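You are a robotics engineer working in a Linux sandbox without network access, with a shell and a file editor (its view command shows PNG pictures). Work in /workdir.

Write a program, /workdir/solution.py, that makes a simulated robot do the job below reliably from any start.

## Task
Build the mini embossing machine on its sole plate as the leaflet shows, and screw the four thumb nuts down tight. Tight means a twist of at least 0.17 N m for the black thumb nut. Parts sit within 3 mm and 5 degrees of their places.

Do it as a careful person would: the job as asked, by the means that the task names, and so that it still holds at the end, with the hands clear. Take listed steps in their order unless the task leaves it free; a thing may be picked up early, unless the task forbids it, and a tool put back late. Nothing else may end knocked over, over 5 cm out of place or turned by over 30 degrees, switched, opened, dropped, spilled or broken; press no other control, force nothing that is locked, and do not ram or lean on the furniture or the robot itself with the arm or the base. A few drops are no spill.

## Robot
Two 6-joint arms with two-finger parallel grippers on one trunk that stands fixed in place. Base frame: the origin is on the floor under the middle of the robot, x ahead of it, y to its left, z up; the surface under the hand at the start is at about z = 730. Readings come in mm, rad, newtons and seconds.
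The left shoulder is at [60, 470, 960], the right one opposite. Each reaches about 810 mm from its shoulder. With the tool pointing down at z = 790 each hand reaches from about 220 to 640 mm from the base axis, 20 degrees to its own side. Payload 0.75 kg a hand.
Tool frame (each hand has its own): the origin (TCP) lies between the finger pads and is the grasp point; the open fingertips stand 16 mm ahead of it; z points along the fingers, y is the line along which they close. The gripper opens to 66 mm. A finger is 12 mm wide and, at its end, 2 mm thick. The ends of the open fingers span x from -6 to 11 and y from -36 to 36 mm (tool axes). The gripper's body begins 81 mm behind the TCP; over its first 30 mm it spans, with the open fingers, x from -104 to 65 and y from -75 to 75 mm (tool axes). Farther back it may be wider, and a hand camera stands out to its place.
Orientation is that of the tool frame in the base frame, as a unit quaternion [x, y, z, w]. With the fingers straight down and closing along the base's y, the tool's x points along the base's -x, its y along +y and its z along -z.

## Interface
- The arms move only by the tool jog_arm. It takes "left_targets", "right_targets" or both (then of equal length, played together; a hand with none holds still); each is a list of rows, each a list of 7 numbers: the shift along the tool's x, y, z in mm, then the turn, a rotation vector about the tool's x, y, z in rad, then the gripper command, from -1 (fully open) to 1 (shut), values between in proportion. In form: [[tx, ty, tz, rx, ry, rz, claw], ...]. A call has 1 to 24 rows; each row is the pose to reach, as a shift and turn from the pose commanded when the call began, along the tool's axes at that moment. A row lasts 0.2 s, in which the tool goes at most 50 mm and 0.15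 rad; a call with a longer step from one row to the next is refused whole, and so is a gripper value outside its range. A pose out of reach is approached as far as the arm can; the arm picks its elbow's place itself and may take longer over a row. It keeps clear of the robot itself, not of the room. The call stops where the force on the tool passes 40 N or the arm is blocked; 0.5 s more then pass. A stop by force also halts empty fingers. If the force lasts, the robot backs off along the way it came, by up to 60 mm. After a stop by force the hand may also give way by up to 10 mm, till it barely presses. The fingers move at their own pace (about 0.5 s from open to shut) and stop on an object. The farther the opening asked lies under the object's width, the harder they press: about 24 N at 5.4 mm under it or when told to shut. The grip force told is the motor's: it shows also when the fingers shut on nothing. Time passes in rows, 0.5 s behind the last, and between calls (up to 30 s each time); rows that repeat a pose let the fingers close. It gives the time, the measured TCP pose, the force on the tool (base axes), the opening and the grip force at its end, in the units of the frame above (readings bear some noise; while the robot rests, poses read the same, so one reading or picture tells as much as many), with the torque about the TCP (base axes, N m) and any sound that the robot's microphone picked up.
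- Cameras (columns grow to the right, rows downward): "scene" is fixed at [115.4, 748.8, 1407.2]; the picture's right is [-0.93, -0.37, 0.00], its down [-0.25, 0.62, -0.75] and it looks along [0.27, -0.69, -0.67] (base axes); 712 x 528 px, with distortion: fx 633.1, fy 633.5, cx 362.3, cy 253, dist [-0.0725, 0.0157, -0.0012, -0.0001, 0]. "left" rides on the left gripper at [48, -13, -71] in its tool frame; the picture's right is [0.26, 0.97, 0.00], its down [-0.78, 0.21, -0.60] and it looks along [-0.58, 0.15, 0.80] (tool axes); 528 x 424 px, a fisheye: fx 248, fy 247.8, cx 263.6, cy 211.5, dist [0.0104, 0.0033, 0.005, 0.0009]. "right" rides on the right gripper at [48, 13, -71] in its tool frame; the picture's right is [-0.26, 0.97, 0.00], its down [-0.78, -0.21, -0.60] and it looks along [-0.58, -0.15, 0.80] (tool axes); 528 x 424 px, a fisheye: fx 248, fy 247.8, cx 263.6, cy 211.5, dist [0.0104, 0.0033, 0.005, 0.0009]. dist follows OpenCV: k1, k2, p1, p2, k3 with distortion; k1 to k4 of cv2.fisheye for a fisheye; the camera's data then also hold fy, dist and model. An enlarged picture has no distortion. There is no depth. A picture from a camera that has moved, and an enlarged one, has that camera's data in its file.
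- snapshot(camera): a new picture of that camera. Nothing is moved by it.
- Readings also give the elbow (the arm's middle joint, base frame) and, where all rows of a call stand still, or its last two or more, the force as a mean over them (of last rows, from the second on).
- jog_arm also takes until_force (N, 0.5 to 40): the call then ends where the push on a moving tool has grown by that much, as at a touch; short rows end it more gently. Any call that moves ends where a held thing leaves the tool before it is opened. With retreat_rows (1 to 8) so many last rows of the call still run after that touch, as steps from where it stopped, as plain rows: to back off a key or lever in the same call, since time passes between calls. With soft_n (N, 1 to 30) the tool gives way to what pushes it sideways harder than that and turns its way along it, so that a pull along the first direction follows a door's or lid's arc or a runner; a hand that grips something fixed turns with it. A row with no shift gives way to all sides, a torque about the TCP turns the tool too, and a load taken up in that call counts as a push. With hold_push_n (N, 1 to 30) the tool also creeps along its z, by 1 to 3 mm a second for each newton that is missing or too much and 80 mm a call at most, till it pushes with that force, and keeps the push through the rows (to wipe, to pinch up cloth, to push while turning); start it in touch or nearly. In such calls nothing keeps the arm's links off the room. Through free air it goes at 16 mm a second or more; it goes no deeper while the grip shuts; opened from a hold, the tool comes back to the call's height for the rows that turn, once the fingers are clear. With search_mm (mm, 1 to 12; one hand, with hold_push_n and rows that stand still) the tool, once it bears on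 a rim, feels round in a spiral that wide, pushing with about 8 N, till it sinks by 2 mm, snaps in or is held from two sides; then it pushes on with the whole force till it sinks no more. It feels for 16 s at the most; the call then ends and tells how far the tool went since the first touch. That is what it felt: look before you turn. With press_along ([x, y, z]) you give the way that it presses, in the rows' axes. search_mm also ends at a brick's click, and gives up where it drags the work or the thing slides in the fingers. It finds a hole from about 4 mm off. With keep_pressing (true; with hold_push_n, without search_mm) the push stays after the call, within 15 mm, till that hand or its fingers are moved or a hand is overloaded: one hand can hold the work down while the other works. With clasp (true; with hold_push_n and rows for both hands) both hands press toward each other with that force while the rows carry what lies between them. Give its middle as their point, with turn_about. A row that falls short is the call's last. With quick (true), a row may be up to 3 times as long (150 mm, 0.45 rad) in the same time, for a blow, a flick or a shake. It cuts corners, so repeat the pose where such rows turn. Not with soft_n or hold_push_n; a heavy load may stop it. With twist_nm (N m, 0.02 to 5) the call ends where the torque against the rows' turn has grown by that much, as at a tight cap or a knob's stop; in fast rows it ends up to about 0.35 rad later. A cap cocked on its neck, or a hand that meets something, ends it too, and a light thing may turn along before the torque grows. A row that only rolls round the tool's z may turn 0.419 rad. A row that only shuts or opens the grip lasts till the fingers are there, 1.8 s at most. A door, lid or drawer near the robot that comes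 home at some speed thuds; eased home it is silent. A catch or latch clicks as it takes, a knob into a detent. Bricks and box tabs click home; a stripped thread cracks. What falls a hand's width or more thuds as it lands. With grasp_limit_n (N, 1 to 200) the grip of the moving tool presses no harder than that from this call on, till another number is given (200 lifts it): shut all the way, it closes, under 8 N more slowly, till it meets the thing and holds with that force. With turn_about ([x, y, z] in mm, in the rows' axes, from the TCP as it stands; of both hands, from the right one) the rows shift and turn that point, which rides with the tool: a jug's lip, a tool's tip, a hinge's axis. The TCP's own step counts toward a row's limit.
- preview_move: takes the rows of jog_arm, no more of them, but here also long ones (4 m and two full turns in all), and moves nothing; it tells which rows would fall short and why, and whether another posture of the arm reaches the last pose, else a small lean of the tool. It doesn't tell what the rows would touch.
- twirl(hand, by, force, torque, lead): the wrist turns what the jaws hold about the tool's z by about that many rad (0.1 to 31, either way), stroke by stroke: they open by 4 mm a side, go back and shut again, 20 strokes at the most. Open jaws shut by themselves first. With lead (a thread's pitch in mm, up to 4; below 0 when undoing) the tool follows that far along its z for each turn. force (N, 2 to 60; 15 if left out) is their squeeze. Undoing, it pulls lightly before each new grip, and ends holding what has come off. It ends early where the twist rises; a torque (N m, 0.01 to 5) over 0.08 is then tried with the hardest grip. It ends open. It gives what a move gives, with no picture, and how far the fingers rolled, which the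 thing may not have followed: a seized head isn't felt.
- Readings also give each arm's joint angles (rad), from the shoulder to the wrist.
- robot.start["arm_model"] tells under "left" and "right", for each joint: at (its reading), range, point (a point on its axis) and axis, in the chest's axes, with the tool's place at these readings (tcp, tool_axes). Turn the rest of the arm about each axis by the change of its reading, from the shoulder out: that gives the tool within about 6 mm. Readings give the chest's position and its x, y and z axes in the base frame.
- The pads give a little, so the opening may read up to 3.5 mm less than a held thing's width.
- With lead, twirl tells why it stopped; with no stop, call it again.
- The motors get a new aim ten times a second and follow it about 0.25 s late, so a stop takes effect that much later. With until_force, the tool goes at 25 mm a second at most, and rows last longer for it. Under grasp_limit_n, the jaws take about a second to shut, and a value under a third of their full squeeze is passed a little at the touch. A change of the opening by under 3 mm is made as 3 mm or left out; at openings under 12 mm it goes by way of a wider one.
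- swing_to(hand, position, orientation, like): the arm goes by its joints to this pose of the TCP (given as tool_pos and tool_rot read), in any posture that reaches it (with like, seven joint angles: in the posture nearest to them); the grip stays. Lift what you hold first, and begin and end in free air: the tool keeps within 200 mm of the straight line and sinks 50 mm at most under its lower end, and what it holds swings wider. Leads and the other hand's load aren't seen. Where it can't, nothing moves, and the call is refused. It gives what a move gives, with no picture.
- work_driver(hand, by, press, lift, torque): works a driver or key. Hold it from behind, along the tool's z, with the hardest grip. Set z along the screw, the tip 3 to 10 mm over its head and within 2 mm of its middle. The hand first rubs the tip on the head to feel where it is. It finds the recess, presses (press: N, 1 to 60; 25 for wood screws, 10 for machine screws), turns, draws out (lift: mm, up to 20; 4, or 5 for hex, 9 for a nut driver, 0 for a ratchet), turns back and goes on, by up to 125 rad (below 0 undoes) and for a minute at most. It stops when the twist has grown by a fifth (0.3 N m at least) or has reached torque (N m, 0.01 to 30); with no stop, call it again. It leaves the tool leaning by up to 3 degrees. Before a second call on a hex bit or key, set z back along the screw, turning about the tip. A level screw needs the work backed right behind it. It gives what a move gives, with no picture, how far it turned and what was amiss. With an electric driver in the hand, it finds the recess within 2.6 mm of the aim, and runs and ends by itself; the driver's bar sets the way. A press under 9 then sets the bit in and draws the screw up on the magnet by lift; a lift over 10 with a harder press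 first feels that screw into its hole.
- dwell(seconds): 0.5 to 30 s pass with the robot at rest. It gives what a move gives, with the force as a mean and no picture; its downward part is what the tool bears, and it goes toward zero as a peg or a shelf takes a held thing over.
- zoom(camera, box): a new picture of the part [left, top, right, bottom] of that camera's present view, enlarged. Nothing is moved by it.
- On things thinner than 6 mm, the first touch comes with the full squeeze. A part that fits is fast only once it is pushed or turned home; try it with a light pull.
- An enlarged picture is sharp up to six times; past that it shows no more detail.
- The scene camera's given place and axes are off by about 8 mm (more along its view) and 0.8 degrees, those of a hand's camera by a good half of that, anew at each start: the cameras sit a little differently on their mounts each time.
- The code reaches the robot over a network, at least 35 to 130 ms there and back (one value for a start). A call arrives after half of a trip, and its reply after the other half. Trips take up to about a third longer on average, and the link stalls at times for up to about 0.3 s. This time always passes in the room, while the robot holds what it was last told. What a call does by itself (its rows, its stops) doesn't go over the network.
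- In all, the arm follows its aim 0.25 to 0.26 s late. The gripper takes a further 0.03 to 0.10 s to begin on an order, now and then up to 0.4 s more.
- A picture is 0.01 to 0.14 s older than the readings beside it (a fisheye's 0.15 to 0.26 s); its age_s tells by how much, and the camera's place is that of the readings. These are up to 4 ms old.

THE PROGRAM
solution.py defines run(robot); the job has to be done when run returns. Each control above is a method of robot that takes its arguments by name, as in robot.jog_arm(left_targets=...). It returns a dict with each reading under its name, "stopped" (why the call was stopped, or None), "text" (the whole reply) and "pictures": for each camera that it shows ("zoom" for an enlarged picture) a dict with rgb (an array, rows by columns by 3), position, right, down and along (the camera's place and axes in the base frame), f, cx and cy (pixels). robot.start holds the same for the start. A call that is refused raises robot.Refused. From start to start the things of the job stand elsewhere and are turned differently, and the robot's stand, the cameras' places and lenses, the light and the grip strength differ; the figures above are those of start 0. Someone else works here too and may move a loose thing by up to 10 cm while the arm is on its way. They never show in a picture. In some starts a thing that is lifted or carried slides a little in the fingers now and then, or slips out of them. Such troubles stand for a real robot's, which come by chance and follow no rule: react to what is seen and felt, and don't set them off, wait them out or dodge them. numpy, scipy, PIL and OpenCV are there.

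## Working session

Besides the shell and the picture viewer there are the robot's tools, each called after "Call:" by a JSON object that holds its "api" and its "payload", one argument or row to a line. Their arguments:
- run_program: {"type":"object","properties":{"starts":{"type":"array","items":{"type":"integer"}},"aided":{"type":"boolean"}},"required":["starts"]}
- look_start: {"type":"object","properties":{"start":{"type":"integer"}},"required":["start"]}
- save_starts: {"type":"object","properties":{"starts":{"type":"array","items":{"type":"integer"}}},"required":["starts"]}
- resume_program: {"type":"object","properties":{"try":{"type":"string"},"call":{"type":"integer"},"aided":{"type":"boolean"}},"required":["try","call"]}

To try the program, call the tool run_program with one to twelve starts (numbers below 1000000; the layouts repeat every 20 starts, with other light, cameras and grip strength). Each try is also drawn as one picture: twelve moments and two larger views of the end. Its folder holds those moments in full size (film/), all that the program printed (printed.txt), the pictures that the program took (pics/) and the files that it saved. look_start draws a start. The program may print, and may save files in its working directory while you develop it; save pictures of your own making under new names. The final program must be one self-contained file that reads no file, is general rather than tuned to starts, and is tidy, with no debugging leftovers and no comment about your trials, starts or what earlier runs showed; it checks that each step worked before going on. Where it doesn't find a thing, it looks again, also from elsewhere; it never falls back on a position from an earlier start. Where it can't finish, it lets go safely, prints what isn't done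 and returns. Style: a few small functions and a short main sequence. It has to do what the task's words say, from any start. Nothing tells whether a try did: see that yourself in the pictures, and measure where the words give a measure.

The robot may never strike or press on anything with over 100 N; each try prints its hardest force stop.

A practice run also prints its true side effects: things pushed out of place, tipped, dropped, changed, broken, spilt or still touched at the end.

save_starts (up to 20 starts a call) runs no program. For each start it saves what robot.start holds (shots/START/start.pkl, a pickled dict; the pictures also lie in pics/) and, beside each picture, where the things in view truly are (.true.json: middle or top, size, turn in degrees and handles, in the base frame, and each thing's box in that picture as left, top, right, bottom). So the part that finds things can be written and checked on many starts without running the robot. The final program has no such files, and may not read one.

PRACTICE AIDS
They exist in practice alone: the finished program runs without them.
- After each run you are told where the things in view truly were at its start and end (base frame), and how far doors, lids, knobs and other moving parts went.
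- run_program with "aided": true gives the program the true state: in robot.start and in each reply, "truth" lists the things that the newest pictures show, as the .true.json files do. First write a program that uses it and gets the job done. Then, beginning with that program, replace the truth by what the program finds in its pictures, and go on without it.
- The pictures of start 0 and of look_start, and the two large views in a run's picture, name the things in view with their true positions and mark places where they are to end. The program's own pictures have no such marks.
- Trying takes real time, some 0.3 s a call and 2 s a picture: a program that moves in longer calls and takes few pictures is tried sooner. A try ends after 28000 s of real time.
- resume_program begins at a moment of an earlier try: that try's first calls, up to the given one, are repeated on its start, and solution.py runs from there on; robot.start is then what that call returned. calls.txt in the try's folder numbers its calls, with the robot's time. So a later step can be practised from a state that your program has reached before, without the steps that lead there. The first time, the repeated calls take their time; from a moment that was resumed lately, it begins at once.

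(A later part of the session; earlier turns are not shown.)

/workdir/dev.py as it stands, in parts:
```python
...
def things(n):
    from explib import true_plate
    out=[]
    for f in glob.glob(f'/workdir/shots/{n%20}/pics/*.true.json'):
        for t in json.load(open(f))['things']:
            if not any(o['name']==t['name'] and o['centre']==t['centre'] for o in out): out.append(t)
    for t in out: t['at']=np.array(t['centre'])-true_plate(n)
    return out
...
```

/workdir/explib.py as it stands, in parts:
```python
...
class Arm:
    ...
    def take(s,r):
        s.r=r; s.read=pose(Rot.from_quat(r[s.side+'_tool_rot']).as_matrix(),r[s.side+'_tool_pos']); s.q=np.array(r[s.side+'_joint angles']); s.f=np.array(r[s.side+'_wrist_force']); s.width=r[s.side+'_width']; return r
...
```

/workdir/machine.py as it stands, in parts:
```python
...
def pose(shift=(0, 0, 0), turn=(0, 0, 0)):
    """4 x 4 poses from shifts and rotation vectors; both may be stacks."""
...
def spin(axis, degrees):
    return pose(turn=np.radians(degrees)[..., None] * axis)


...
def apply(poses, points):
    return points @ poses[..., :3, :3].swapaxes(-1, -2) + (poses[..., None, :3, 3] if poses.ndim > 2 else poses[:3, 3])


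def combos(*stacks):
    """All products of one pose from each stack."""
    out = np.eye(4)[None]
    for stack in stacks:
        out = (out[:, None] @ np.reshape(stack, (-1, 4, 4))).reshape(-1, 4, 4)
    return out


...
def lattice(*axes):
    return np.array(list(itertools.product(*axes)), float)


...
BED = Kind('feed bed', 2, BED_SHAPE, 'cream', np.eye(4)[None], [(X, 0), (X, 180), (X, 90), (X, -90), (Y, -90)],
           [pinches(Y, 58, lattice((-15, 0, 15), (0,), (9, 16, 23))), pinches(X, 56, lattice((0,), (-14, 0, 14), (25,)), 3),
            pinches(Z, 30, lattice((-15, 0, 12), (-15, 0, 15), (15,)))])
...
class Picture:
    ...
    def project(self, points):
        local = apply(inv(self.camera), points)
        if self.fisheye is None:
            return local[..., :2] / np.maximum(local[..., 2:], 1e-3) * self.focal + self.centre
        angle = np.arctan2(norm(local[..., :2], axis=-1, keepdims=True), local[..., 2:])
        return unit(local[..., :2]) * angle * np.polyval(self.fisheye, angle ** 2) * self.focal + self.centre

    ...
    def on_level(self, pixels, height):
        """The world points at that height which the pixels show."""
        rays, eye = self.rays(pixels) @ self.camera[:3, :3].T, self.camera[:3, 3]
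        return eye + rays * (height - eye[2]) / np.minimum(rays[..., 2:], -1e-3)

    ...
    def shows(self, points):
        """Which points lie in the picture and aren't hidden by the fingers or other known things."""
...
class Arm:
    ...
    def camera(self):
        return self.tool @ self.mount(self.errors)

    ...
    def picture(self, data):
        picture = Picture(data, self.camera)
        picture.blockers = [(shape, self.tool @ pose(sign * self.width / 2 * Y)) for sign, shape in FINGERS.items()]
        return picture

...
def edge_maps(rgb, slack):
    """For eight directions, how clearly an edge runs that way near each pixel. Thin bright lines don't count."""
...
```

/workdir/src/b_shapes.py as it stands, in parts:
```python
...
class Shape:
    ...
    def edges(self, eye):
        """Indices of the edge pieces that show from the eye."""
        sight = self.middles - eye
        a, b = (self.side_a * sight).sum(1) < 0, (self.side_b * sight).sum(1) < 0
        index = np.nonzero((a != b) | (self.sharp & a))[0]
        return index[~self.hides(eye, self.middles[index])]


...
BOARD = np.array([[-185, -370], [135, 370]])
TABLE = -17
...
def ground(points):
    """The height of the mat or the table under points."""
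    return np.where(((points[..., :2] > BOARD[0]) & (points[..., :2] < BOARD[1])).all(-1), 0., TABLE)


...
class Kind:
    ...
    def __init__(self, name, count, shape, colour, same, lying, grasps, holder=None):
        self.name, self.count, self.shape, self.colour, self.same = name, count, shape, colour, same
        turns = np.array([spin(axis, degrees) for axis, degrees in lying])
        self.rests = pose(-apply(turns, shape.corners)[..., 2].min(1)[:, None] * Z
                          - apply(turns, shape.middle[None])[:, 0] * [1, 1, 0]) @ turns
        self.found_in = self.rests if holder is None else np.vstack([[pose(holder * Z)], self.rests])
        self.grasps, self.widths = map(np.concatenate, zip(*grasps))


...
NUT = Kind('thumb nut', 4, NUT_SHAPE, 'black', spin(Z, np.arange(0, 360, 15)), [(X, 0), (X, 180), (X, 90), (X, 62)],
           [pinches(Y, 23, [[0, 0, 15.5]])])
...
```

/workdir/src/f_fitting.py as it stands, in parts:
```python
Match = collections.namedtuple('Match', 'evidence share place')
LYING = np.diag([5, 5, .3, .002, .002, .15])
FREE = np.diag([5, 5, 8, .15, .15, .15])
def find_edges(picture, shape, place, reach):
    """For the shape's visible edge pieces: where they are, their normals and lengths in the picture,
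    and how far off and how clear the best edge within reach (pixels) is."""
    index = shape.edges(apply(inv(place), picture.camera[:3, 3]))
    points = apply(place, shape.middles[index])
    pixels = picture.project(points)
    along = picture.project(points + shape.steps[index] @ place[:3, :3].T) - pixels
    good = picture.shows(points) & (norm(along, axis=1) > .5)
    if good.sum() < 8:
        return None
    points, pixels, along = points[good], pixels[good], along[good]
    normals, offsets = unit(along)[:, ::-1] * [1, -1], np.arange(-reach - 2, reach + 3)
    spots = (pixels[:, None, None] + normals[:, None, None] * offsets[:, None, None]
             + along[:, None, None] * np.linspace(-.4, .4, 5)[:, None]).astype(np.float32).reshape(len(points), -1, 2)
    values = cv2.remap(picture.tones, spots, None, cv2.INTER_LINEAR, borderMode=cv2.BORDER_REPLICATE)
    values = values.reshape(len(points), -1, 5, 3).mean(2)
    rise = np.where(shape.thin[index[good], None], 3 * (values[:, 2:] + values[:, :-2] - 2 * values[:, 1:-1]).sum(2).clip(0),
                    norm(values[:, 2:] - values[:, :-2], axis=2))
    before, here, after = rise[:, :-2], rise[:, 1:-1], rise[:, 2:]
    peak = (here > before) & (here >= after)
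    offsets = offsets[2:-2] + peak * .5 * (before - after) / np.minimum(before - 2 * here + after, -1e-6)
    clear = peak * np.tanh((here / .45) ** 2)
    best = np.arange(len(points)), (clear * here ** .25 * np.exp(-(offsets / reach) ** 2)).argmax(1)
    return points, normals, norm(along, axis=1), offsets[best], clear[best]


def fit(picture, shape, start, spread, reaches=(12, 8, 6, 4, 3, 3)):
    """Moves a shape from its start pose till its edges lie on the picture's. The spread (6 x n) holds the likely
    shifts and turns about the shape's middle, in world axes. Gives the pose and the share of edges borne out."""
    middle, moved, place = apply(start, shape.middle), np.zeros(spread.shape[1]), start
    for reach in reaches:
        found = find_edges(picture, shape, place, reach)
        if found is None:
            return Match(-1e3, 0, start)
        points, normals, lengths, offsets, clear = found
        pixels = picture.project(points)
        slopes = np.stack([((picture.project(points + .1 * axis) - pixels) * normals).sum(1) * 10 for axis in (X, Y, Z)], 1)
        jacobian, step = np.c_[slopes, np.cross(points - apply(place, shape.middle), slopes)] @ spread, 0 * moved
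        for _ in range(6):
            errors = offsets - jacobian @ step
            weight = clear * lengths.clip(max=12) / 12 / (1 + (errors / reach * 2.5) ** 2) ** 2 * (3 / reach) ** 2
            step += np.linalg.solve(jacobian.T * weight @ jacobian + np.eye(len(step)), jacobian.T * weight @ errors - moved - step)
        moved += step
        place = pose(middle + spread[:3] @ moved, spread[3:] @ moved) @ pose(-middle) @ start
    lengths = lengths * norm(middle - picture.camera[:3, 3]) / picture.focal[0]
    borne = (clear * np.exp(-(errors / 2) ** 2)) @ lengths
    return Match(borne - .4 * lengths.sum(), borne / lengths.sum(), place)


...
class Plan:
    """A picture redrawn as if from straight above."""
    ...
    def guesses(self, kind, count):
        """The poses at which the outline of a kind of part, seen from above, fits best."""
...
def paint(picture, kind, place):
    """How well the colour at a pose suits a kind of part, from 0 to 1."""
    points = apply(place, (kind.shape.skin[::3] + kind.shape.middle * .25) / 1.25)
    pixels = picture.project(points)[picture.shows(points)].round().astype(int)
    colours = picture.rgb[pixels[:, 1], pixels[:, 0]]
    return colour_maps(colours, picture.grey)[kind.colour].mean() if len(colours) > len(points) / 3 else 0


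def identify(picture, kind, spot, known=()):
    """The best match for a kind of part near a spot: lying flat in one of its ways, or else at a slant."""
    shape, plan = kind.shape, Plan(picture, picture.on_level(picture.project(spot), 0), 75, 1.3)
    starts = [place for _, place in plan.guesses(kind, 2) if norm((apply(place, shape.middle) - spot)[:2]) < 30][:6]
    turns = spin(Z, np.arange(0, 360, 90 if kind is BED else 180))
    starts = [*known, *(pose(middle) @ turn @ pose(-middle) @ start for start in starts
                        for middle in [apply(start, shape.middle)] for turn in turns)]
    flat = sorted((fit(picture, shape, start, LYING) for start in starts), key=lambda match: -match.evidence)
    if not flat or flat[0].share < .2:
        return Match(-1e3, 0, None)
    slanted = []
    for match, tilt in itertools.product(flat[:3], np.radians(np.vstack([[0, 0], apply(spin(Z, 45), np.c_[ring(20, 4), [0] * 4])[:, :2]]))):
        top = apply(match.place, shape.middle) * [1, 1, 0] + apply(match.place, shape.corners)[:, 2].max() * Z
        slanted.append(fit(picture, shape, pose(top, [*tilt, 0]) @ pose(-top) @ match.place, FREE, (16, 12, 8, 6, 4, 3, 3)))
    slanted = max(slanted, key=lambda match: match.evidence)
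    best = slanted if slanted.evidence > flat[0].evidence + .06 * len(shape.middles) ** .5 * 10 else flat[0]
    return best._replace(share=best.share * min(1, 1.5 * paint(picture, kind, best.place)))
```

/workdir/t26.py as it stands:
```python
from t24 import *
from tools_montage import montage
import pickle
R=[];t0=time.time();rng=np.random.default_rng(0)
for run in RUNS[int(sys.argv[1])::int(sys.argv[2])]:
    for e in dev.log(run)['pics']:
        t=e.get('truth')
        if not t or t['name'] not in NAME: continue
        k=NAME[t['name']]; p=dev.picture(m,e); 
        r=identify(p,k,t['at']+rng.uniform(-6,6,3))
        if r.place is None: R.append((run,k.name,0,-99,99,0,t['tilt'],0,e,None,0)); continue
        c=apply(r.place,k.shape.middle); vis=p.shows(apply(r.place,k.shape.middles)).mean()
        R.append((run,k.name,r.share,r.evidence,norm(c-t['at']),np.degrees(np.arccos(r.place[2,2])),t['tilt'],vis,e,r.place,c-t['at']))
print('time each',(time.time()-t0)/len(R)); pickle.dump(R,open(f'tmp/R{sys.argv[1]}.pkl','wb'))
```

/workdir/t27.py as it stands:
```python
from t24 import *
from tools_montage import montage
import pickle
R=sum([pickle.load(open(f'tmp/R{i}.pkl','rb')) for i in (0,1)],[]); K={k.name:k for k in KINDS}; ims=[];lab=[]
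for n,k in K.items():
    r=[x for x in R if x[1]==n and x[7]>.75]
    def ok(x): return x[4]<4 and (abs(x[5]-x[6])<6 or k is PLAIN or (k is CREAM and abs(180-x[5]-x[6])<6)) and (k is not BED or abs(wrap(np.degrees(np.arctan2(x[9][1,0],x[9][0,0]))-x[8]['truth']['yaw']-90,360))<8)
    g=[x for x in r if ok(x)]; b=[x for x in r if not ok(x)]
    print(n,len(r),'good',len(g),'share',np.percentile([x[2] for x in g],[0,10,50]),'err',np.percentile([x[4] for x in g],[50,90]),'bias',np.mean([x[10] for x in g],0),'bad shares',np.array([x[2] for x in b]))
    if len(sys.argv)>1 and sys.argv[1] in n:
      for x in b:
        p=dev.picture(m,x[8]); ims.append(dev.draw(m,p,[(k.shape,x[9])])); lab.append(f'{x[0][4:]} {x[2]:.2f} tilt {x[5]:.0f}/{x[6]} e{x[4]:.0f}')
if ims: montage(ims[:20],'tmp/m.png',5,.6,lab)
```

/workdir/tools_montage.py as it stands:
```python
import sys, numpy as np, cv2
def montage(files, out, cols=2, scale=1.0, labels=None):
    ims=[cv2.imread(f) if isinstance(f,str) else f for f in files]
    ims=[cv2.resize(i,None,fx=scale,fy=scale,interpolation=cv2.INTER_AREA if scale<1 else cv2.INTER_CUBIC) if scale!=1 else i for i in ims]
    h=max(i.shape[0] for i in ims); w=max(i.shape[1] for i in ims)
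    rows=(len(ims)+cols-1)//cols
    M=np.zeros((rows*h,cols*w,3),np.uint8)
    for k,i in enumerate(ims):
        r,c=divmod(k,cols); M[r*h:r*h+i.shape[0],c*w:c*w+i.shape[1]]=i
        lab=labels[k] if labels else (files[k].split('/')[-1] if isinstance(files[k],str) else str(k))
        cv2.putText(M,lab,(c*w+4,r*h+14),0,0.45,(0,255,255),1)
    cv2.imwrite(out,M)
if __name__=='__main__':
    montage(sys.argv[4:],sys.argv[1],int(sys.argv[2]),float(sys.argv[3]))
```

View /workdir/tmp/m.png

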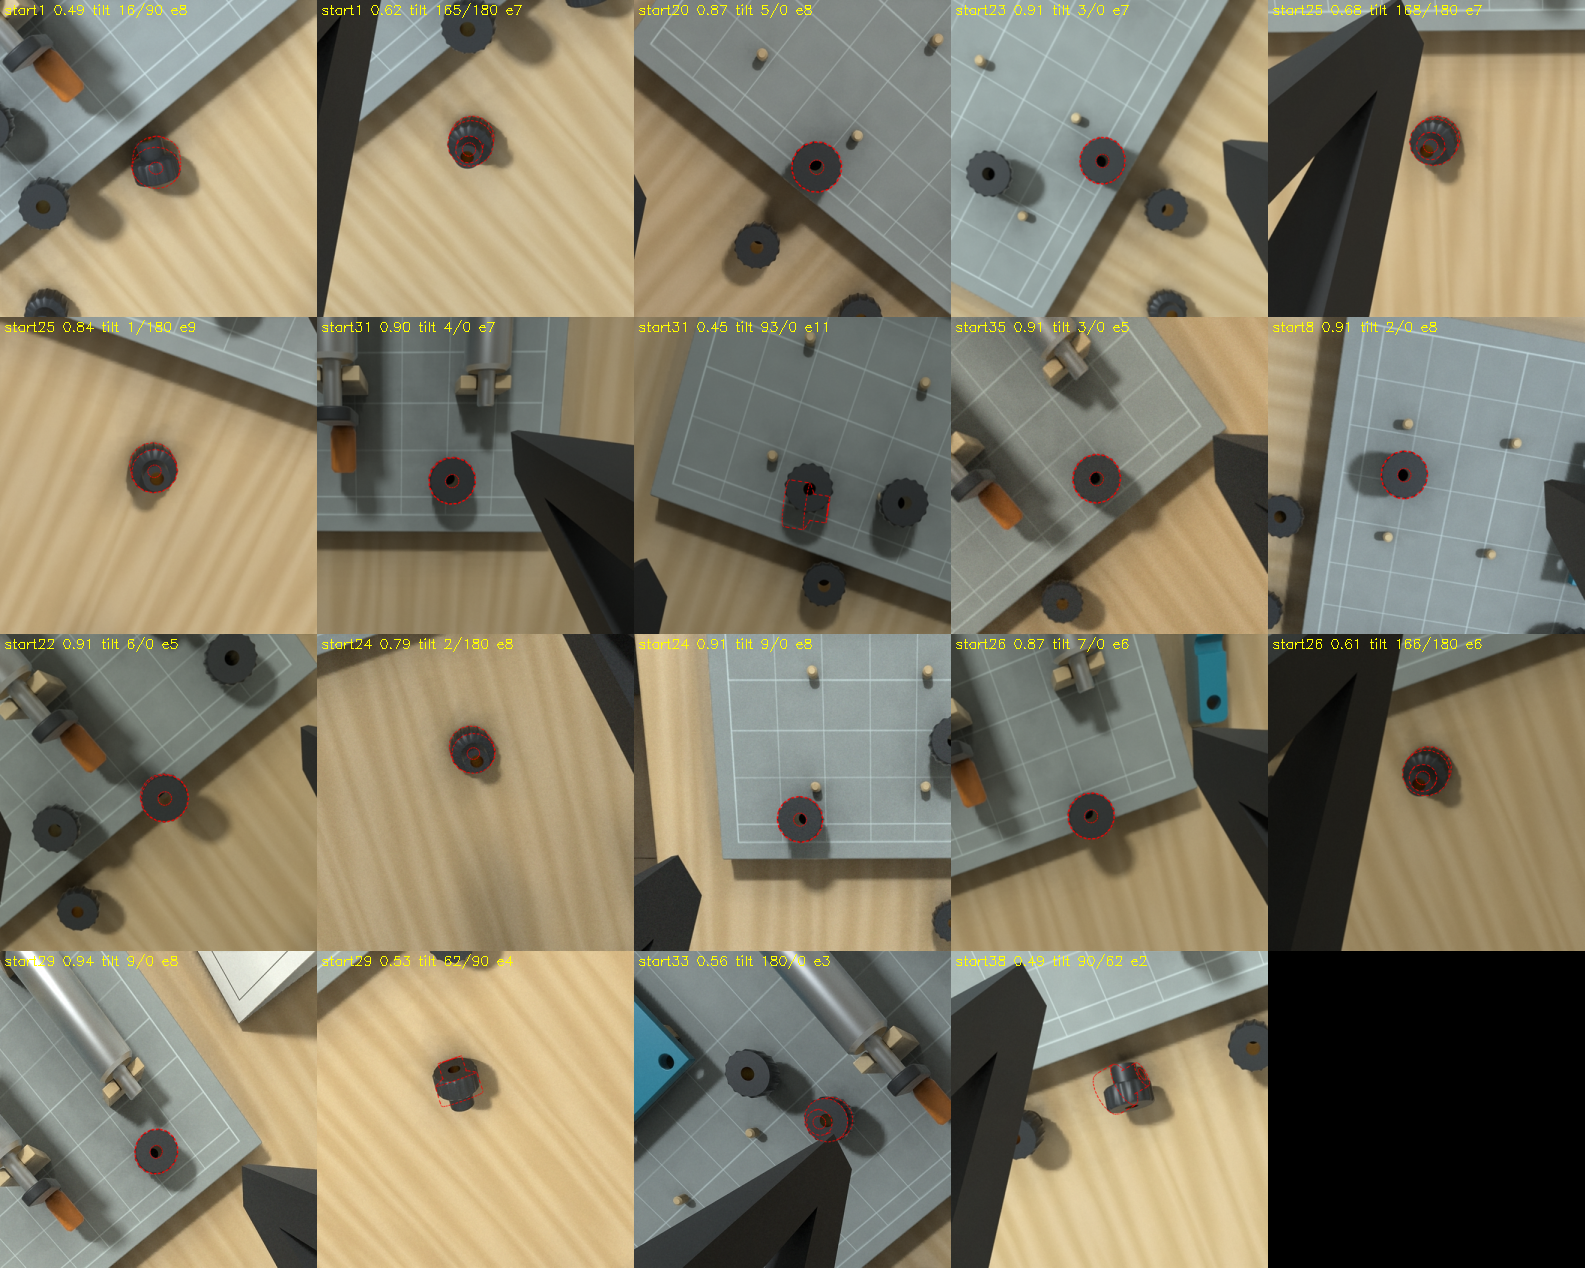

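```bash
cd /workdir && export OPENBLAS_NUM_THREADS=1 && python3 - <<'E'
s=open('src/f_fitting.py').read()
a=s.index("def identify(")
s=s[:a]+'''def turned(place, point, turn):
    """A pose turned about a point by a rotation given in world axes."""
    return pose(point) @ turn @ pose(-point) @ place


def identify(picture, kind, spot, known=()):
    """The best match for a kind of part near a spot: lying flat in one of its ways, or else at a slant."""
    shape, plan = kind.shape, Plan(picture, picture.on_level(picture.project(spot), 0), 75, 1.3)
    starts = [place for _, place in plan.guesses(kind, 2) if norm((apply(place, shape.middle) - spot)[:2]) < 30][:6]
    turns = spin(Z, np.arange(0, 360, {BED: 90, NUT: 30}.get(kind, 180)))
    starts = [*known, *(place for start in starts for place in turned(start, apply(start, shape.middle), turns))]
    flat = sorted((fit(picture, shape, start, LYING) for start in starts), key=lambda match: -match.evidence)
    if not flat or flat[0].share < .2:
        return Match(-1e3, 0, None)
    best = flat[0]
    if kind.colour in ('teal', 'orange', 'cream'):
        for match, tilt in itertools.product(flat[:3], pose(turn=np.radians(np.vstack([0 * X, 20 * np.array([X, Y, -X, -Y])])))):
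            top = apply(match.place, shape.middle) * [1, 1, 0] + apply(match.place, shape.corners)[:, 2].max() * Z
            slanted = fit(picture, shape, turned(match.place, top, tilt), FREE, (16, 12, 8, 6, 4, 3, 3))
            if slanted.evidence > max(best.evidence, flat[0].evidence + .6 * len(shape.middles) ** .5):
                best = slanted
    return best._replace(share=best.share * min(1, 1.5 * paint(picture, kind, best.place)))
'''
open('src/f_fitting.py','w').write(s)
E
(python3 t26.py 0 2 & sleep 3; python3 t26.py 1 2; wait); python3 t27.py nut; cp tmp/m.png tmp/m1.png; python3 t27.py bed >/dev/null
```

```text
time each 0.2553417158126831
time each 0.2528160340858228
teal bearing block 38 good 38 share [0.7  0.86 0.9 ] err [0.91 1.4 ] bias [ 0.21 -0.18  0.02] bad shares []
orange bearing block 40 good 34 share [0.79 0.89 0.93] err [0.77 1.39] bias [-0.06  0.29  0.09] bad shares [0.6  0.59 0.07 0.43 0.36 0.28]
hood 25 good 23 share [0.64 0.7  0.9 ] err [1.63 3.44] bias [ 0.84  0.18 -1.63] bad shares [0.42 0.46]
feed bed 42 good 30 share [0.69 0.76 0.88] err [0.86 1.46] bias [0.06 0.14 0.13] bad shares [0.7  0.52 0.63 0.72 0.59 0.6  0.58 0.79 0.64 0.8  0.72 0.64]
cream bearing block 42 good 42 share [0.74 0.81 0.87] err [0.94 1.58] bias [-0.39  0.34  0.13] bad shares []
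roller with crank 39 good 38 share [0.38 0.64 0.77] err [1.33 1.8 ] bias [ 0.5  -0.67  0.6 ] bad shares [0.33]
plain roller 26 good 21 share [0.69 0.72 0.77] err [0.94 1.27] bias [ 0.42 -0.56 -0.21] bad shares [0.53 0.42 0.42 0.55 0.56]
thumb nut 92 good 84 share [0.68 0.81 0.88] err [1.57 2.64] bias [ 1.33 -0.23  0.44] bad shares [0.53 0.51 0.61 0.46 0.5  0.59 0.49 0.56]
```

View /workdir/tmp/m1.png

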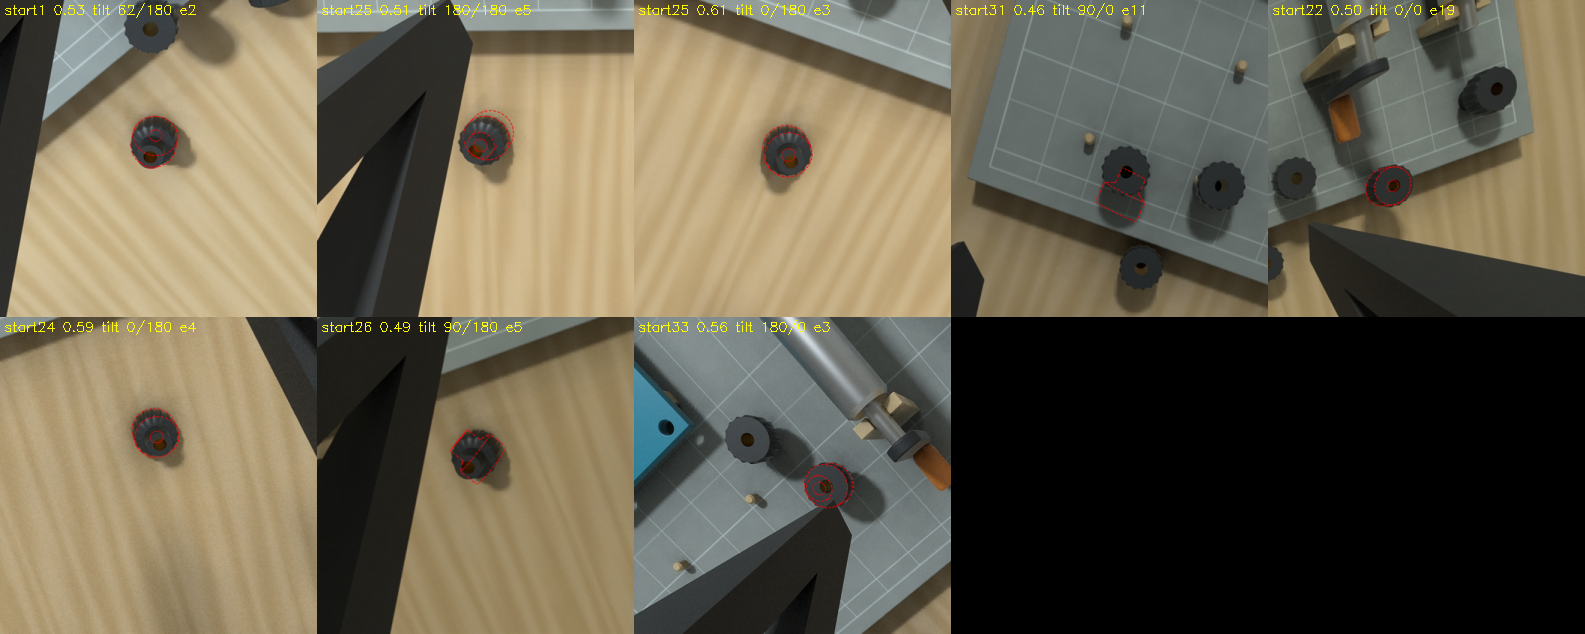

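View /workdir/tmp/m.png

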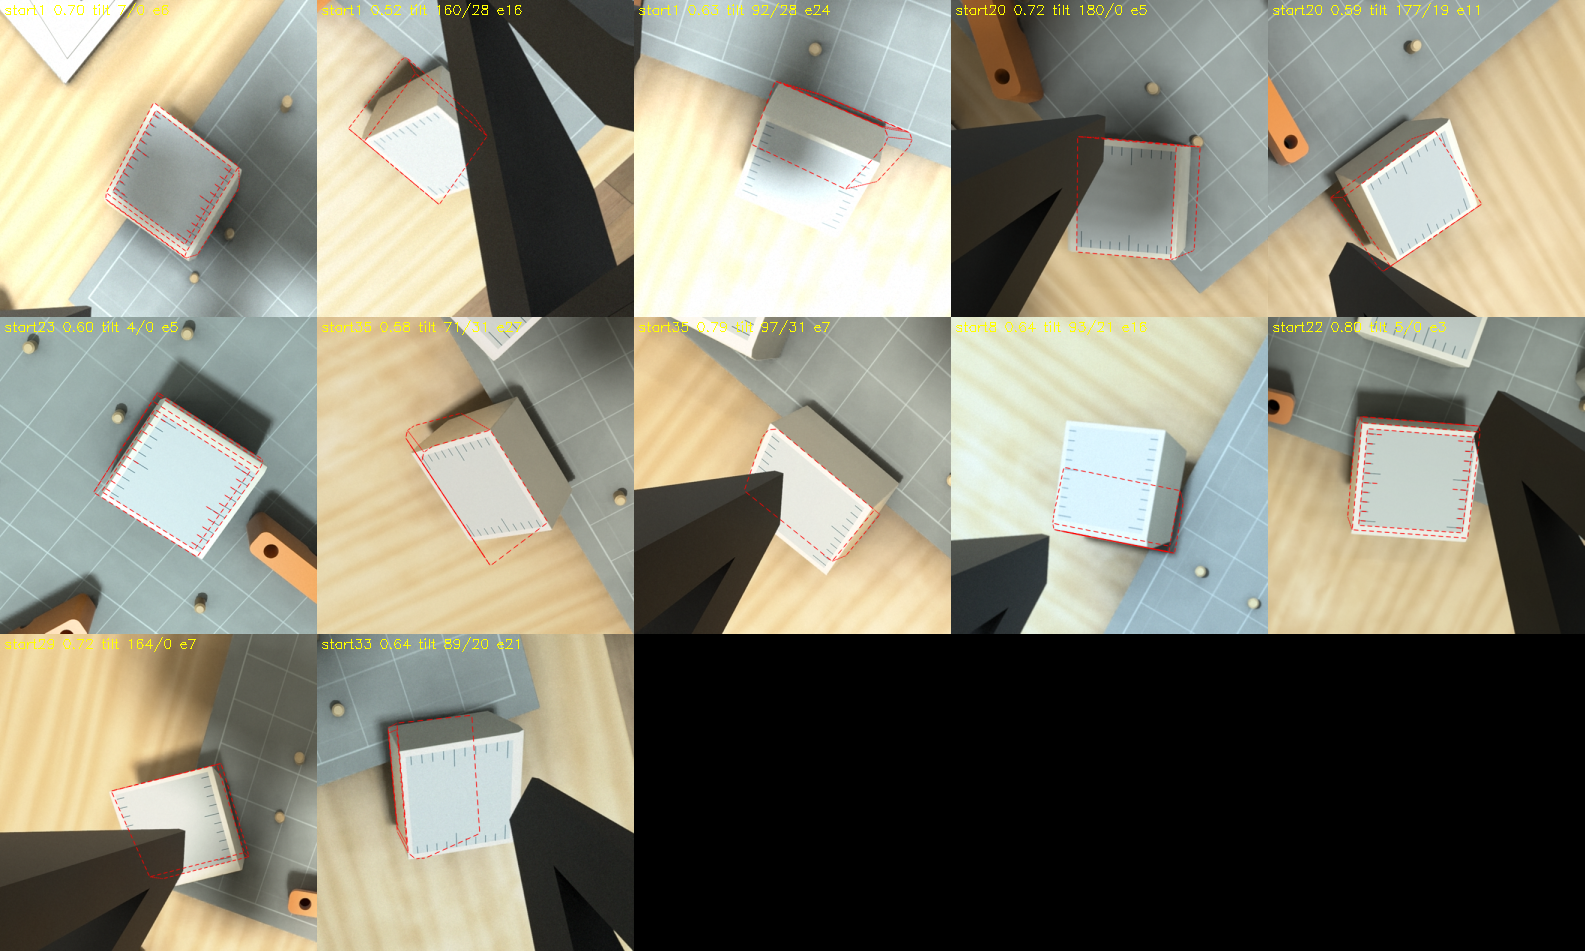

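```bash
cd /workdir && export OPENBLAS_NUM_THREADS=1 && python3 - <<'E'
s=open('src/f_fitting.py').read()
a=s.index("def turned(")
s=s[:a]+'''def ways_to_lie(kind, spot):
    """Poses about the origin in which a part may lie at a spot: flat on the mat or the table, or leaning off the board."""
    inside = np.r_[spot[:2] - BOARD[0], BOARD[1] - spot[:2]]
    ways, near = [(0, ground(spot))], abs(inside.min()) < 15 + norm(kind.shape.corners - kind.shape.middle, axis=1).max()
    if near:
        ways = [(0, ground(spot).clip(0)), *((tilt, TABLE) for tilt in (0, 12, 22, 32)[:4 if kind.tips else 1])]
    yaws = spin(Z, np.arange(0, 360, 15 if kind is NUT else 5))
    for (tilt, level), rest in itertools.product(ways, kind.found_in):
        poses = combos(spin([X, -Y, -X, Y][(inside.argmin() - 1) % 4], tilt), yaws, rest)
        sunk = apply(poses, kind.shape.corners)[..., 2].min(1) * (tilt > 0)
        yield pose((level - sunk)[:, None] * Z) @ poses, tilt > 0


def sweep(picture, kind, spot, reach=14):
    """Slides the outline of a part, lying in each of its ways, over the picture near a spot. Gives the best poses."""
    shape, eye, found = kind.shape, picture.camera[:3, 3], []
    shrink = (.8 if kind is NUT else 1.5) * picture.focal[0] / norm(spot - eye)
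    small = cv2.resize(picture.rgb, None, fx=1 / shrink, fy=1 / shrink, interpolation=cv2.INTER_AREA)
    seen = picture.shows(picture.on_level((np.indices(small.shape[:2]).T[..., ::-1].swapaxes(0, 1) + .5) * shrink, spot[2]).reshape(-1, 3))
    maps = np.pad((edge_maps(small, 2) - .35) * seen.reshape(small.shape[:2]), [(0, 0)] + [(2 * reach + 1,) * 2] * 2)
    windows = np.lib.stride_tricks.sliding_window_view(maps, (2 * reach + 1,) * 2, axis=(1, 2))
    for poses, tilted in ways_to_lie(kind, spot):
        middles = apply(poses, shape.middle[None])[:, 0]
        poses = pose(picture.on_level(picture.project(spot), middles[:, 2:]) - middles) @ poses
        index, scores, shifts = shape.middles[:, 0], [], []
        for place in poses:
            index = shape.edges(apply(inv(place), eye))
            index = index[~shape.thin[index]]
            index, thinning = index[::len(index) // 70 + 1], len(index) // 70 + 1
            a, b = (picture.project(apply(place, shape.middles[index] + k * shape.steps[index])) / shrink for k in (0, 1))
            bins = np.round(np.arctan2(*(b - a).T[::-1]) * 8 / np.pi).astype(int) % 8
            u, v = (a.astype(int) + reach + 1).clip(0, np.array(windows.shape[2:0:-1]) - 1).T
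            score = np.tensordot(norm(b - a, axis=1).astype(np.float32) * thinning, windows[bins, v, u], 1)
            scores.append(score.max())
            shifts.append(np.array(np.unravel_index(score.argmax(), score.shape)[::-1]) - reach)
        for quarter in np.array_split(np.arange(len(poses)), 4):
            k = quarter[np.argmax(np.take(scores, quarter))]
            middle = apply(poses[k], shape.middle)
            moved = picture.on_level(picture.project(middle) + shifts[k] * shrink, middle[2])
            found.append((scores[k], pose(moved - middle) @ poses[k], tilted))
    return [entry[1:] for entry in sorted(found, key=lambda entry: -entry[0])[:14]]


def identify(picture, kind, spot, known=()):
    """The best match for a kind of part near a spot: lying flat in one of its ways, or else at a slant."""
    starts = [*((place, True) for place in known), *sweep(picture, kind, spot)]
    flat = [fit(picture, kind.shape, place, LYING, (8, 6, 4, 3, 3)) for place, _ in starts]
    best = max(flat, key=lambda match: match.evidence)
    needed = best.evidence + .6 * len(kind.shape.middles) ** .5
    for match in flat if kind.tips else ():
        slanted = fit(picture, kind.shape, match.place, FREE, (10, 8, 6, 4, 3, 3))
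        if slanted.evidence > max(best.evidence, needed):
            best = slanted
    return best._replace(share=best.share * min(1, 1.5 * paint(picture, kind, best.place)))
'''
s=s.replace("""    return points, normals, norm(along, axis=1), offsets[best], clear[best]""","""    return points, normals, norm(along, axis=1), offsets[best], clear[best], shape.drawn[index[good]]""")
s=s.replace("points, normals, lengths, offsets, clear = found","points, normals, lengths, offsets, clear, drawn = found")
s=s.replace("Match(borne - .4 * lengths.sum(),","Match(borne - np.where(drawn, .25, .4) @ lengths,")
open('src/f_fitting.py','w').write(s)
s=open('src/b_shapes.py').read()
s=s.replace("        turns = np.array([spin(axis","        self.tips = colour not in ('steel', 'black')\n        turns = np.array([spin(axis")
open('src/b_shapes.py','w').write(s)
E
(python3 t26.py 0 2 & sleep 3; python3 t26.py 1 2; wait); python3 t27.py nut; cp tmp/m.png tmp/m1.png; python3 t27.py bed >/dev/null
```

```text
time each 0.2525391221046448
time each 0.2421352971683849
teal bearing block 38 good 37 share [0.7  0.86 0.9 ] err [0.94 1.68] bias [ 0.19 -0.2  -0.17] bad shares [0.84]
orange bearing block 41 good 41 share [0.51 0.82 0.93] err [0.81 1.39] bias [-0.06  0.27  0.18] bad shares []
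hood 24 good 24 share [0.62 0.68 0.91] err [1.64 3.48] bias [ 0.87  0.23 -1.67] bad shares []
feed bed 40 good 30 share [0.62 0.72 0.87] err [0.75 1.62] bias [-0.02  0.01  0.08] bad shares [0.68 0.64 0.65 0.79 0.82 0.69 0.74 0.66 0.69 0.83]
cream bearing block 42 good 42 share [0.74 0.81 0.87] err [1.07 1.63] bias [-0.41  0.36  0.27] bad shares []
roller with crank 38 good 38 share [0.47 0.65 0.76] err [1.33 2.02] bias [ 0.78 -0.84  0.6 ] bad shares []
plain roller 26 good 26 share [0.56 0.69 0.76] err [0.94 1.36] bias [ 0.36 -0.65 -0.22] bad shares []
thumb nut 91 good 91 share [0.68 0.81 0.88] err [1.52 2.64] bias [ 1.32 -0.24  0.44] bad shares []
```

View /workdir/tmp/m.png

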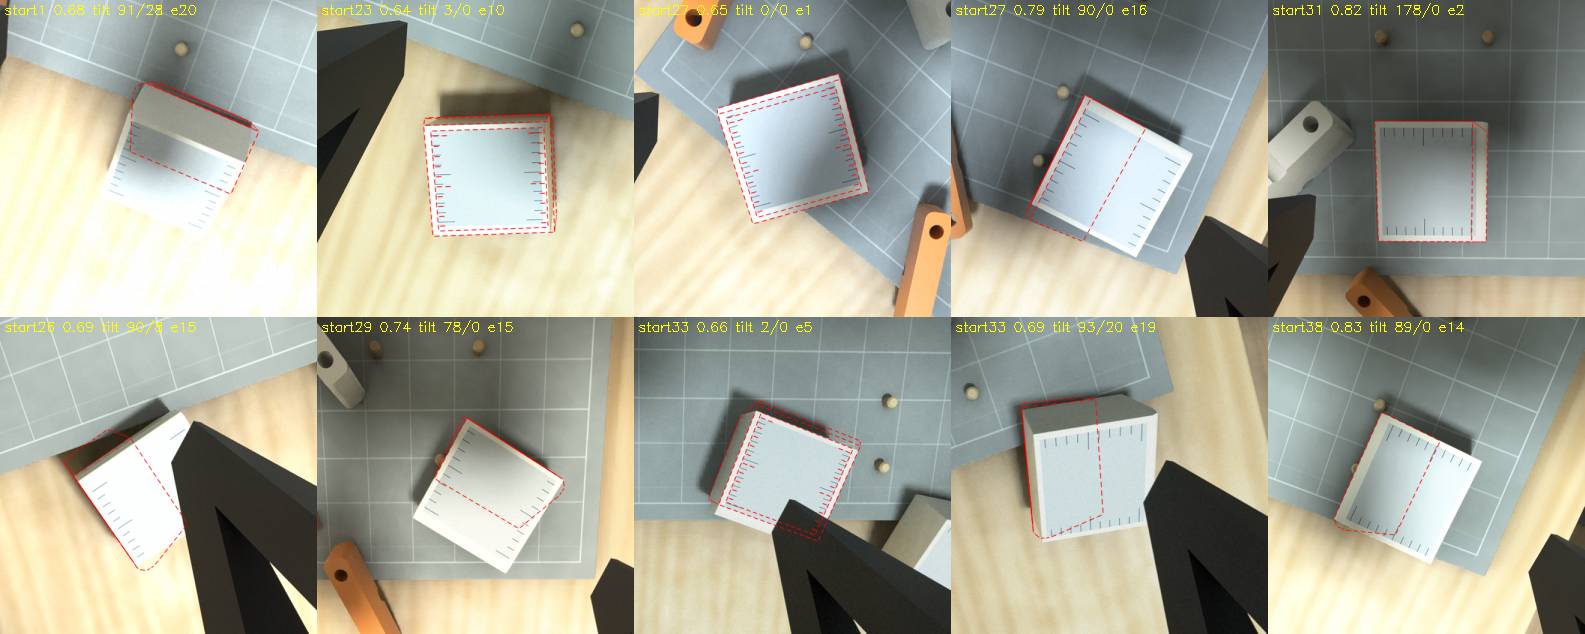

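```bash
cd /workdir && export OPENBLAS_NUM_THREADS=1 && python3 - <<'E'
s=open('src/f_fitting.py').read()
s=s.replace("""    lengths = lengths * norm(middle - picture.camera[:3, 3]) / picture.focal[0]
""","""    across, along = (abs(((pixels[:, None] - pixels) * way).sum(2)) for way in (normals, normals[:, ::-1] * [1, -1]))
    crowd = (np.exp(-(across / 2.5) ** 2) * (1 - along / lengths).clip(0)).sum(1)
    lengths = lengths / crowd * norm(middle - picture.camera[:3, 3]) / picture.focal[0]
""")
a=s.index("def ways_to_lie("); b=s.index("def identify(")
s=s[:a]+'''def ways_to_lie(kind, rest, spot):
    """Poses in which a part may rest at a spot: flat on the mat or the table, or leaning off the board's edge."""
    inside, ways = np.r_[spot[:2] - BOARD[0], BOARD[1] - spot[:2]], [(0, ground(spot))]
    if abs(inside.min()) < 15 + norm(kind.shape.corners - kind.shape.middle, axis=1).max():
        ways = [(0, 0), *((tilt, TABLE) for tilt in (0, 12, 22, 32)[:4 if kind.tips else 1])]
    for tilt, level in ways:
        poses = combos(spin([-Y, X, Y, -X][inside.argmin()], tilt), spin(Z, np.arange(0, 360, 15 if kind is NUT else 5)), rest)
        sunk = apply(poses, kind.shape.corners)[..., 2].min(1) * (tilt > 0)
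        yield from np.split(pose((level - sunk)[:, None] * Z) @ poses, 4)


def sweep(picture, kind, spot, reach=14):
    """Slides the outline of a part, resting in each of its ways, over the picture near a spot. Gives the best poses."""
    shape, eye, pixel = kind.shape, picture.camera[:3, 3], picture.project(spot)
    shrink = (.8 if kind is NUT else 1.5) * picture.focal[0] / norm(spot - eye)
    small = cv2.resize(picture.rgb, None, fx=1 / shrink, fy=1 / shrink, interpolation=cv2.INTER_AREA)
    seen = picture.shows(picture.on_level((lattice(*map(range, small.shape[:2]))[:, ::-1] + .5) * shrink, spot[2]))
    maps = np.pad((edge_maps(small, 2) - .25) * seen.reshape(small.shape[:2]), [(0, 0)] + [(2 * reach + 1,) * 2] * 2)
    windows = np.lib.stride_tricks.sliding_window_view(maps, (2 * reach + 1,) * 2, axis=(1, 2))

    def slide(place):
        middle = apply(place, shape.middle)
        place = pose(picture.on_level(pixel, middle[2]) - middle) @ place
        index = shape.edges(apply(inv(place), eye))
        index = index[~shape.drawn[index] | (kind is NUT)]
        index = index[::len(index) // 70 + 1]
        a, b = (picture.project(apply(place, shape.middles[index] + k * shape.steps[index])) / shrink for k in (0, 1))
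        bins = np.round(np.arctan2(*(b - a).T[::-1]) * 8 / np.pi).astype(int) % 8
        u, v = (a.astype(int) + reach + 1).clip(0, np.array(windows.shape[2:0:-1]) - 1).T
        score = np.tensordot(norm(b - a, axis=1) / norm(b - a, axis=1).sum(), windows[bins, v, u], 1)
        shift = (np.array(np.unravel_index(score.argmax(), score.shape)[::-1]) - reach) * shrink
        return score.max(), pose(picture.on_level(pixel + shift, middle[2]) - picture.on_level(pixel, middle[2])) @ place

    for k, rest in enumerate(kind.found_in):
        found = [max(map(slide, poses), key=lambda entry: entry[0]) for poses in ways_to_lie(kind, rest, spot)]
        yield from (place for _, place in sorted(found, key=lambda entry: -entry[0])[:3 if k else 10])


'''+s[b:]
s=s.replace("""    starts = [*((place, True) for place in known), *sweep(picture, kind, spot)]
    flat = [fit(picture, kind.shape, place, LYING, (8, 6, 4, 3, 3)) for place, _ in starts]
""","""    flat = [fit(picture, kind.shape, place, LYING, (8, 6, 4, 3, 3)) for place in [*known, *sweep(picture, kind, spot)]]
""")
open('src/f_fitting.py','w').write(s)
E
(python3 t26.py 0 2 & sleep 3; python3 t26.py 1 2; wait); python3 t27.py bed
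```

```text
time each 0.3220071756478512
time each 0.3345588564872742
teal bearing block 38 good 37 share [0.7  0.85 0.9 ] err [0.88 1.69] bias [ 0.2  -0.22 -0.12] bad shares [0.85]
orange bearing block 41 good 40 share [0.53 0.8  0.93] err [0.78 1.4 ] bias [-0.06  0.25  0.16] bad shares [0.66]
hood 24 good 24 share [0.64 0.69 0.91] err [1.61 3.46] bias [ 0.87  0.24 -1.67] bad shares []
feed bed 40 good 36 share [0.62 0.71 0.87] err [0.96 2.11] bias [-0.14  0.09  0.16] bad shares [0.75 0.64 0.65 0.78]
cream bearing block 42 good 42 share [0.74 0.81 0.88] err [1.07 1.62] bias [-0.41  0.37  0.24] bad shares []
roller with crank 38 good 38 share [0.5  0.65 0.78] err [1.33 2.02] bias [ 0.78 -0.84  0.6 ] bad shares []
plain roller 26 good 26 share [0.55 0.69 0.77] err [0.94 1.36] bias [ 0.36 -0.65 -0.22] bad shares []
thumb nut 91 good 91 share [0.68 0.81 0.88] err [1.52 2.64] bias [ 1.32 -0.24  0.44] bad shares []
```

View /workdir/tmp/m.png

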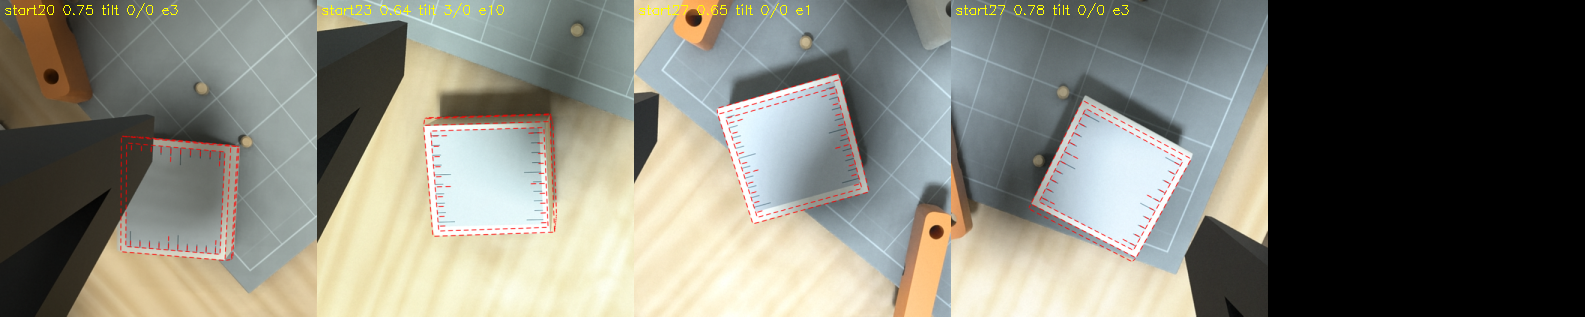

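```bash
cd /workdir && export OPENBLAS_NUM_THREADS=1 && python3 - <<'E'
s=open('src/f_fitting.py').read()
a=s.index("def identify(")
s=s[:a]+'''def best_of(matches):
    return max(matches, key=lambda match: match.evidence)


def identify(picture, kind, spot, known=()):
    """The best match for a kind of part near a spot: lying flat in one of its ways, or else at a slant."""
    def refine(starts, spread):
        matches = [fit(picture, kind.shape, place, spread, (8, 6, 4, 3, 3)) for place in starts]
        if kind is BED:
            turns = combos(best_of(matches).place, spin(Z, np.arange(0, 360, 90)), pose(np.outer((-1, 2), X)))
            matches += [fit(picture, kind.shape, place, spread, (5, 4, 3, 3)) for place in turns]
        return matches

    flat = refine([*known, *sweep(picture, kind, spot)], LYING)
    best = best_of(flat)
    if kind.tips:
        slanted = best_of(refine([match.place for match in flat if match.evidence > .4 * best.evidence - 20], FREE))
        best = slanted if slanted.evidence > best.evidence + .6 * len(kind.shape.middles) ** .5 else best
    return best._replace(share=best.share * min(1, 1.5 * paint(picture, kind, best.place)))
'''
open('src/f_fitting.py','w').write(s)
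E
(python3 t26.py 0 2 & sleep 3; python3 t26.py 1 2; wait); python3 t27.py block; python3 - <<'E'
import dev
for n in (0,1,7):
    for t in dev.things(n):
        if 'leaf' in t['name'] or 'shirt' in t['name'].lower() or 'cradle' in t['name'] or 'stand' in t['name']: print(n,t['name'],t['at'],t['size'],t['yaw'],t.get('tilt'))
print({t['name'] for t in dev.things(0)})
E
```

```text
time each 0.30611096739768984
teal bearing block 38 good 35 share [0.44 0.85 0.9 ] err [0.93 1.95] bias [ 0.19 -0.23 -0.06] bad shares [0.9  0.85 0.53]
orange bearing block 41 good 39 share [0.53 0.8  0.93] err [0.78 1.41] bias [-0.03  0.25  0.15] bad shares [0.84 0.66]
hood 24 good 24 share [0.63 0.69 0.91] err [1.61 3.46] bias [ 0.87  0.24 -1.68] bad shares []
feed bed 39 good 38 share [0.62 0.71 0.88] err [0.92 2.08] bias [-0.12  0.08  0.13] bad shares [0.63]
cream bearing block 42 good 42 share [0.74 0.81 0.88] err [1.07 1.51] bias [-0.4   0.37  0.18] bad shares []
roller with crank 38 good 38 share [0.5  0.65 0.78] err [1.33 2.02] bias [ 0.78 -0.84  0.6 ] bad shares []
plain roller 26 good 26 share [0.55 0.69 0.77] err [0.94 1.36] bias [ 0.36 -0.65 -0.22] bad shares []
thumb nut 91 good 91 share [0.68 0.81 0.88] err [1.52 2.64] bias [ 1.32 -0.24  0.44] bad shares []
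{'black thumb nut', 'teal bearing block', 'cream bearing block', 'cream feed bed', 'teal machine hood', 'roller with crank', 'plain steel roller', 'orange bearing block', 'sole plate'}Traceback (most recent call last):
  File "/workdir/t26.py", line 10, in <module>
    r=identify(p,k,t['at']+rng.uniform(-6,6,3))
  File "/workdir/machine.py", line 833, in identify
    slanted = best_of(refine([match.place for match in flat if match.evidence > .4 * best.evidence - 20], FREE))
  File "/workdir/machine.py", line 818, in best_of
    return max(matches, key=lambda match: match.evidence)
ValueError: max() iterable argument is empty
```

```bash
cd /workdir && export OPENBLAS_NUM_THREADS=1 && python3 - <<'E'
s=open('src/f_fitting.py').read()
s=s.replace("[match.place for match in flat if match.evidence > .4 * best.evidence - 20]","[match.place for match in sorted(flat, key=lambda match: -match.evidence)[:12]]")
open('src/f_fitting.py','w').write(s)
E
(python3 t26.py 0 2 & sleep 3; python3 t26.py 1 2; wait); python3 t27.py block
```

```text
time each 0.32851874948752047
time each 0.3426338279247284
teal bearing block 38 good 34 share [0.7  0.86 0.9 ] err [0.89 1.86] bias [ 0.18 -0.17 -0.14] bad shares [0.9  0.38 0.85 0.53]
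orange bearing block 41 good 39 share [0.53 0.8  0.93] err [0.78 1.41] bias [-0.03  0.25  0.17] bad shares [0.84 0.7 ]
hood 24 good 24 share [0.63 0.69 0.91] err [1.6  3.46] bias [ 0.87  0.24 -1.67] bad shares []
feed bed 39 good 38 share [0.7  0.72 0.88] err [0.87 1.86] bias [-0.07  0.09  0.14] bad shares [0.63]
cream bearing block 42 good 42 share [0.73 0.77 0.88] err [1.05 1.73] bias [-0.4   0.35  0.3 ] bad shares []
roller with crank 38 good 38 share [0.5  0.65 0.78] err [1.33 2.02] bias [ 0.78 -0.84  0.6 ] bad shares []
plain roller 26 good 26 share [0.55 0.69 0.77] err [0.94 1.36] bias [ 0.36 -0.65 -0.22] bad shares []
thumb nut 91 good 91 share [0.68 0.81 0.88] err [1.52 2.64] bias [ 1.32 -0.24  0.44] bad shares []
```

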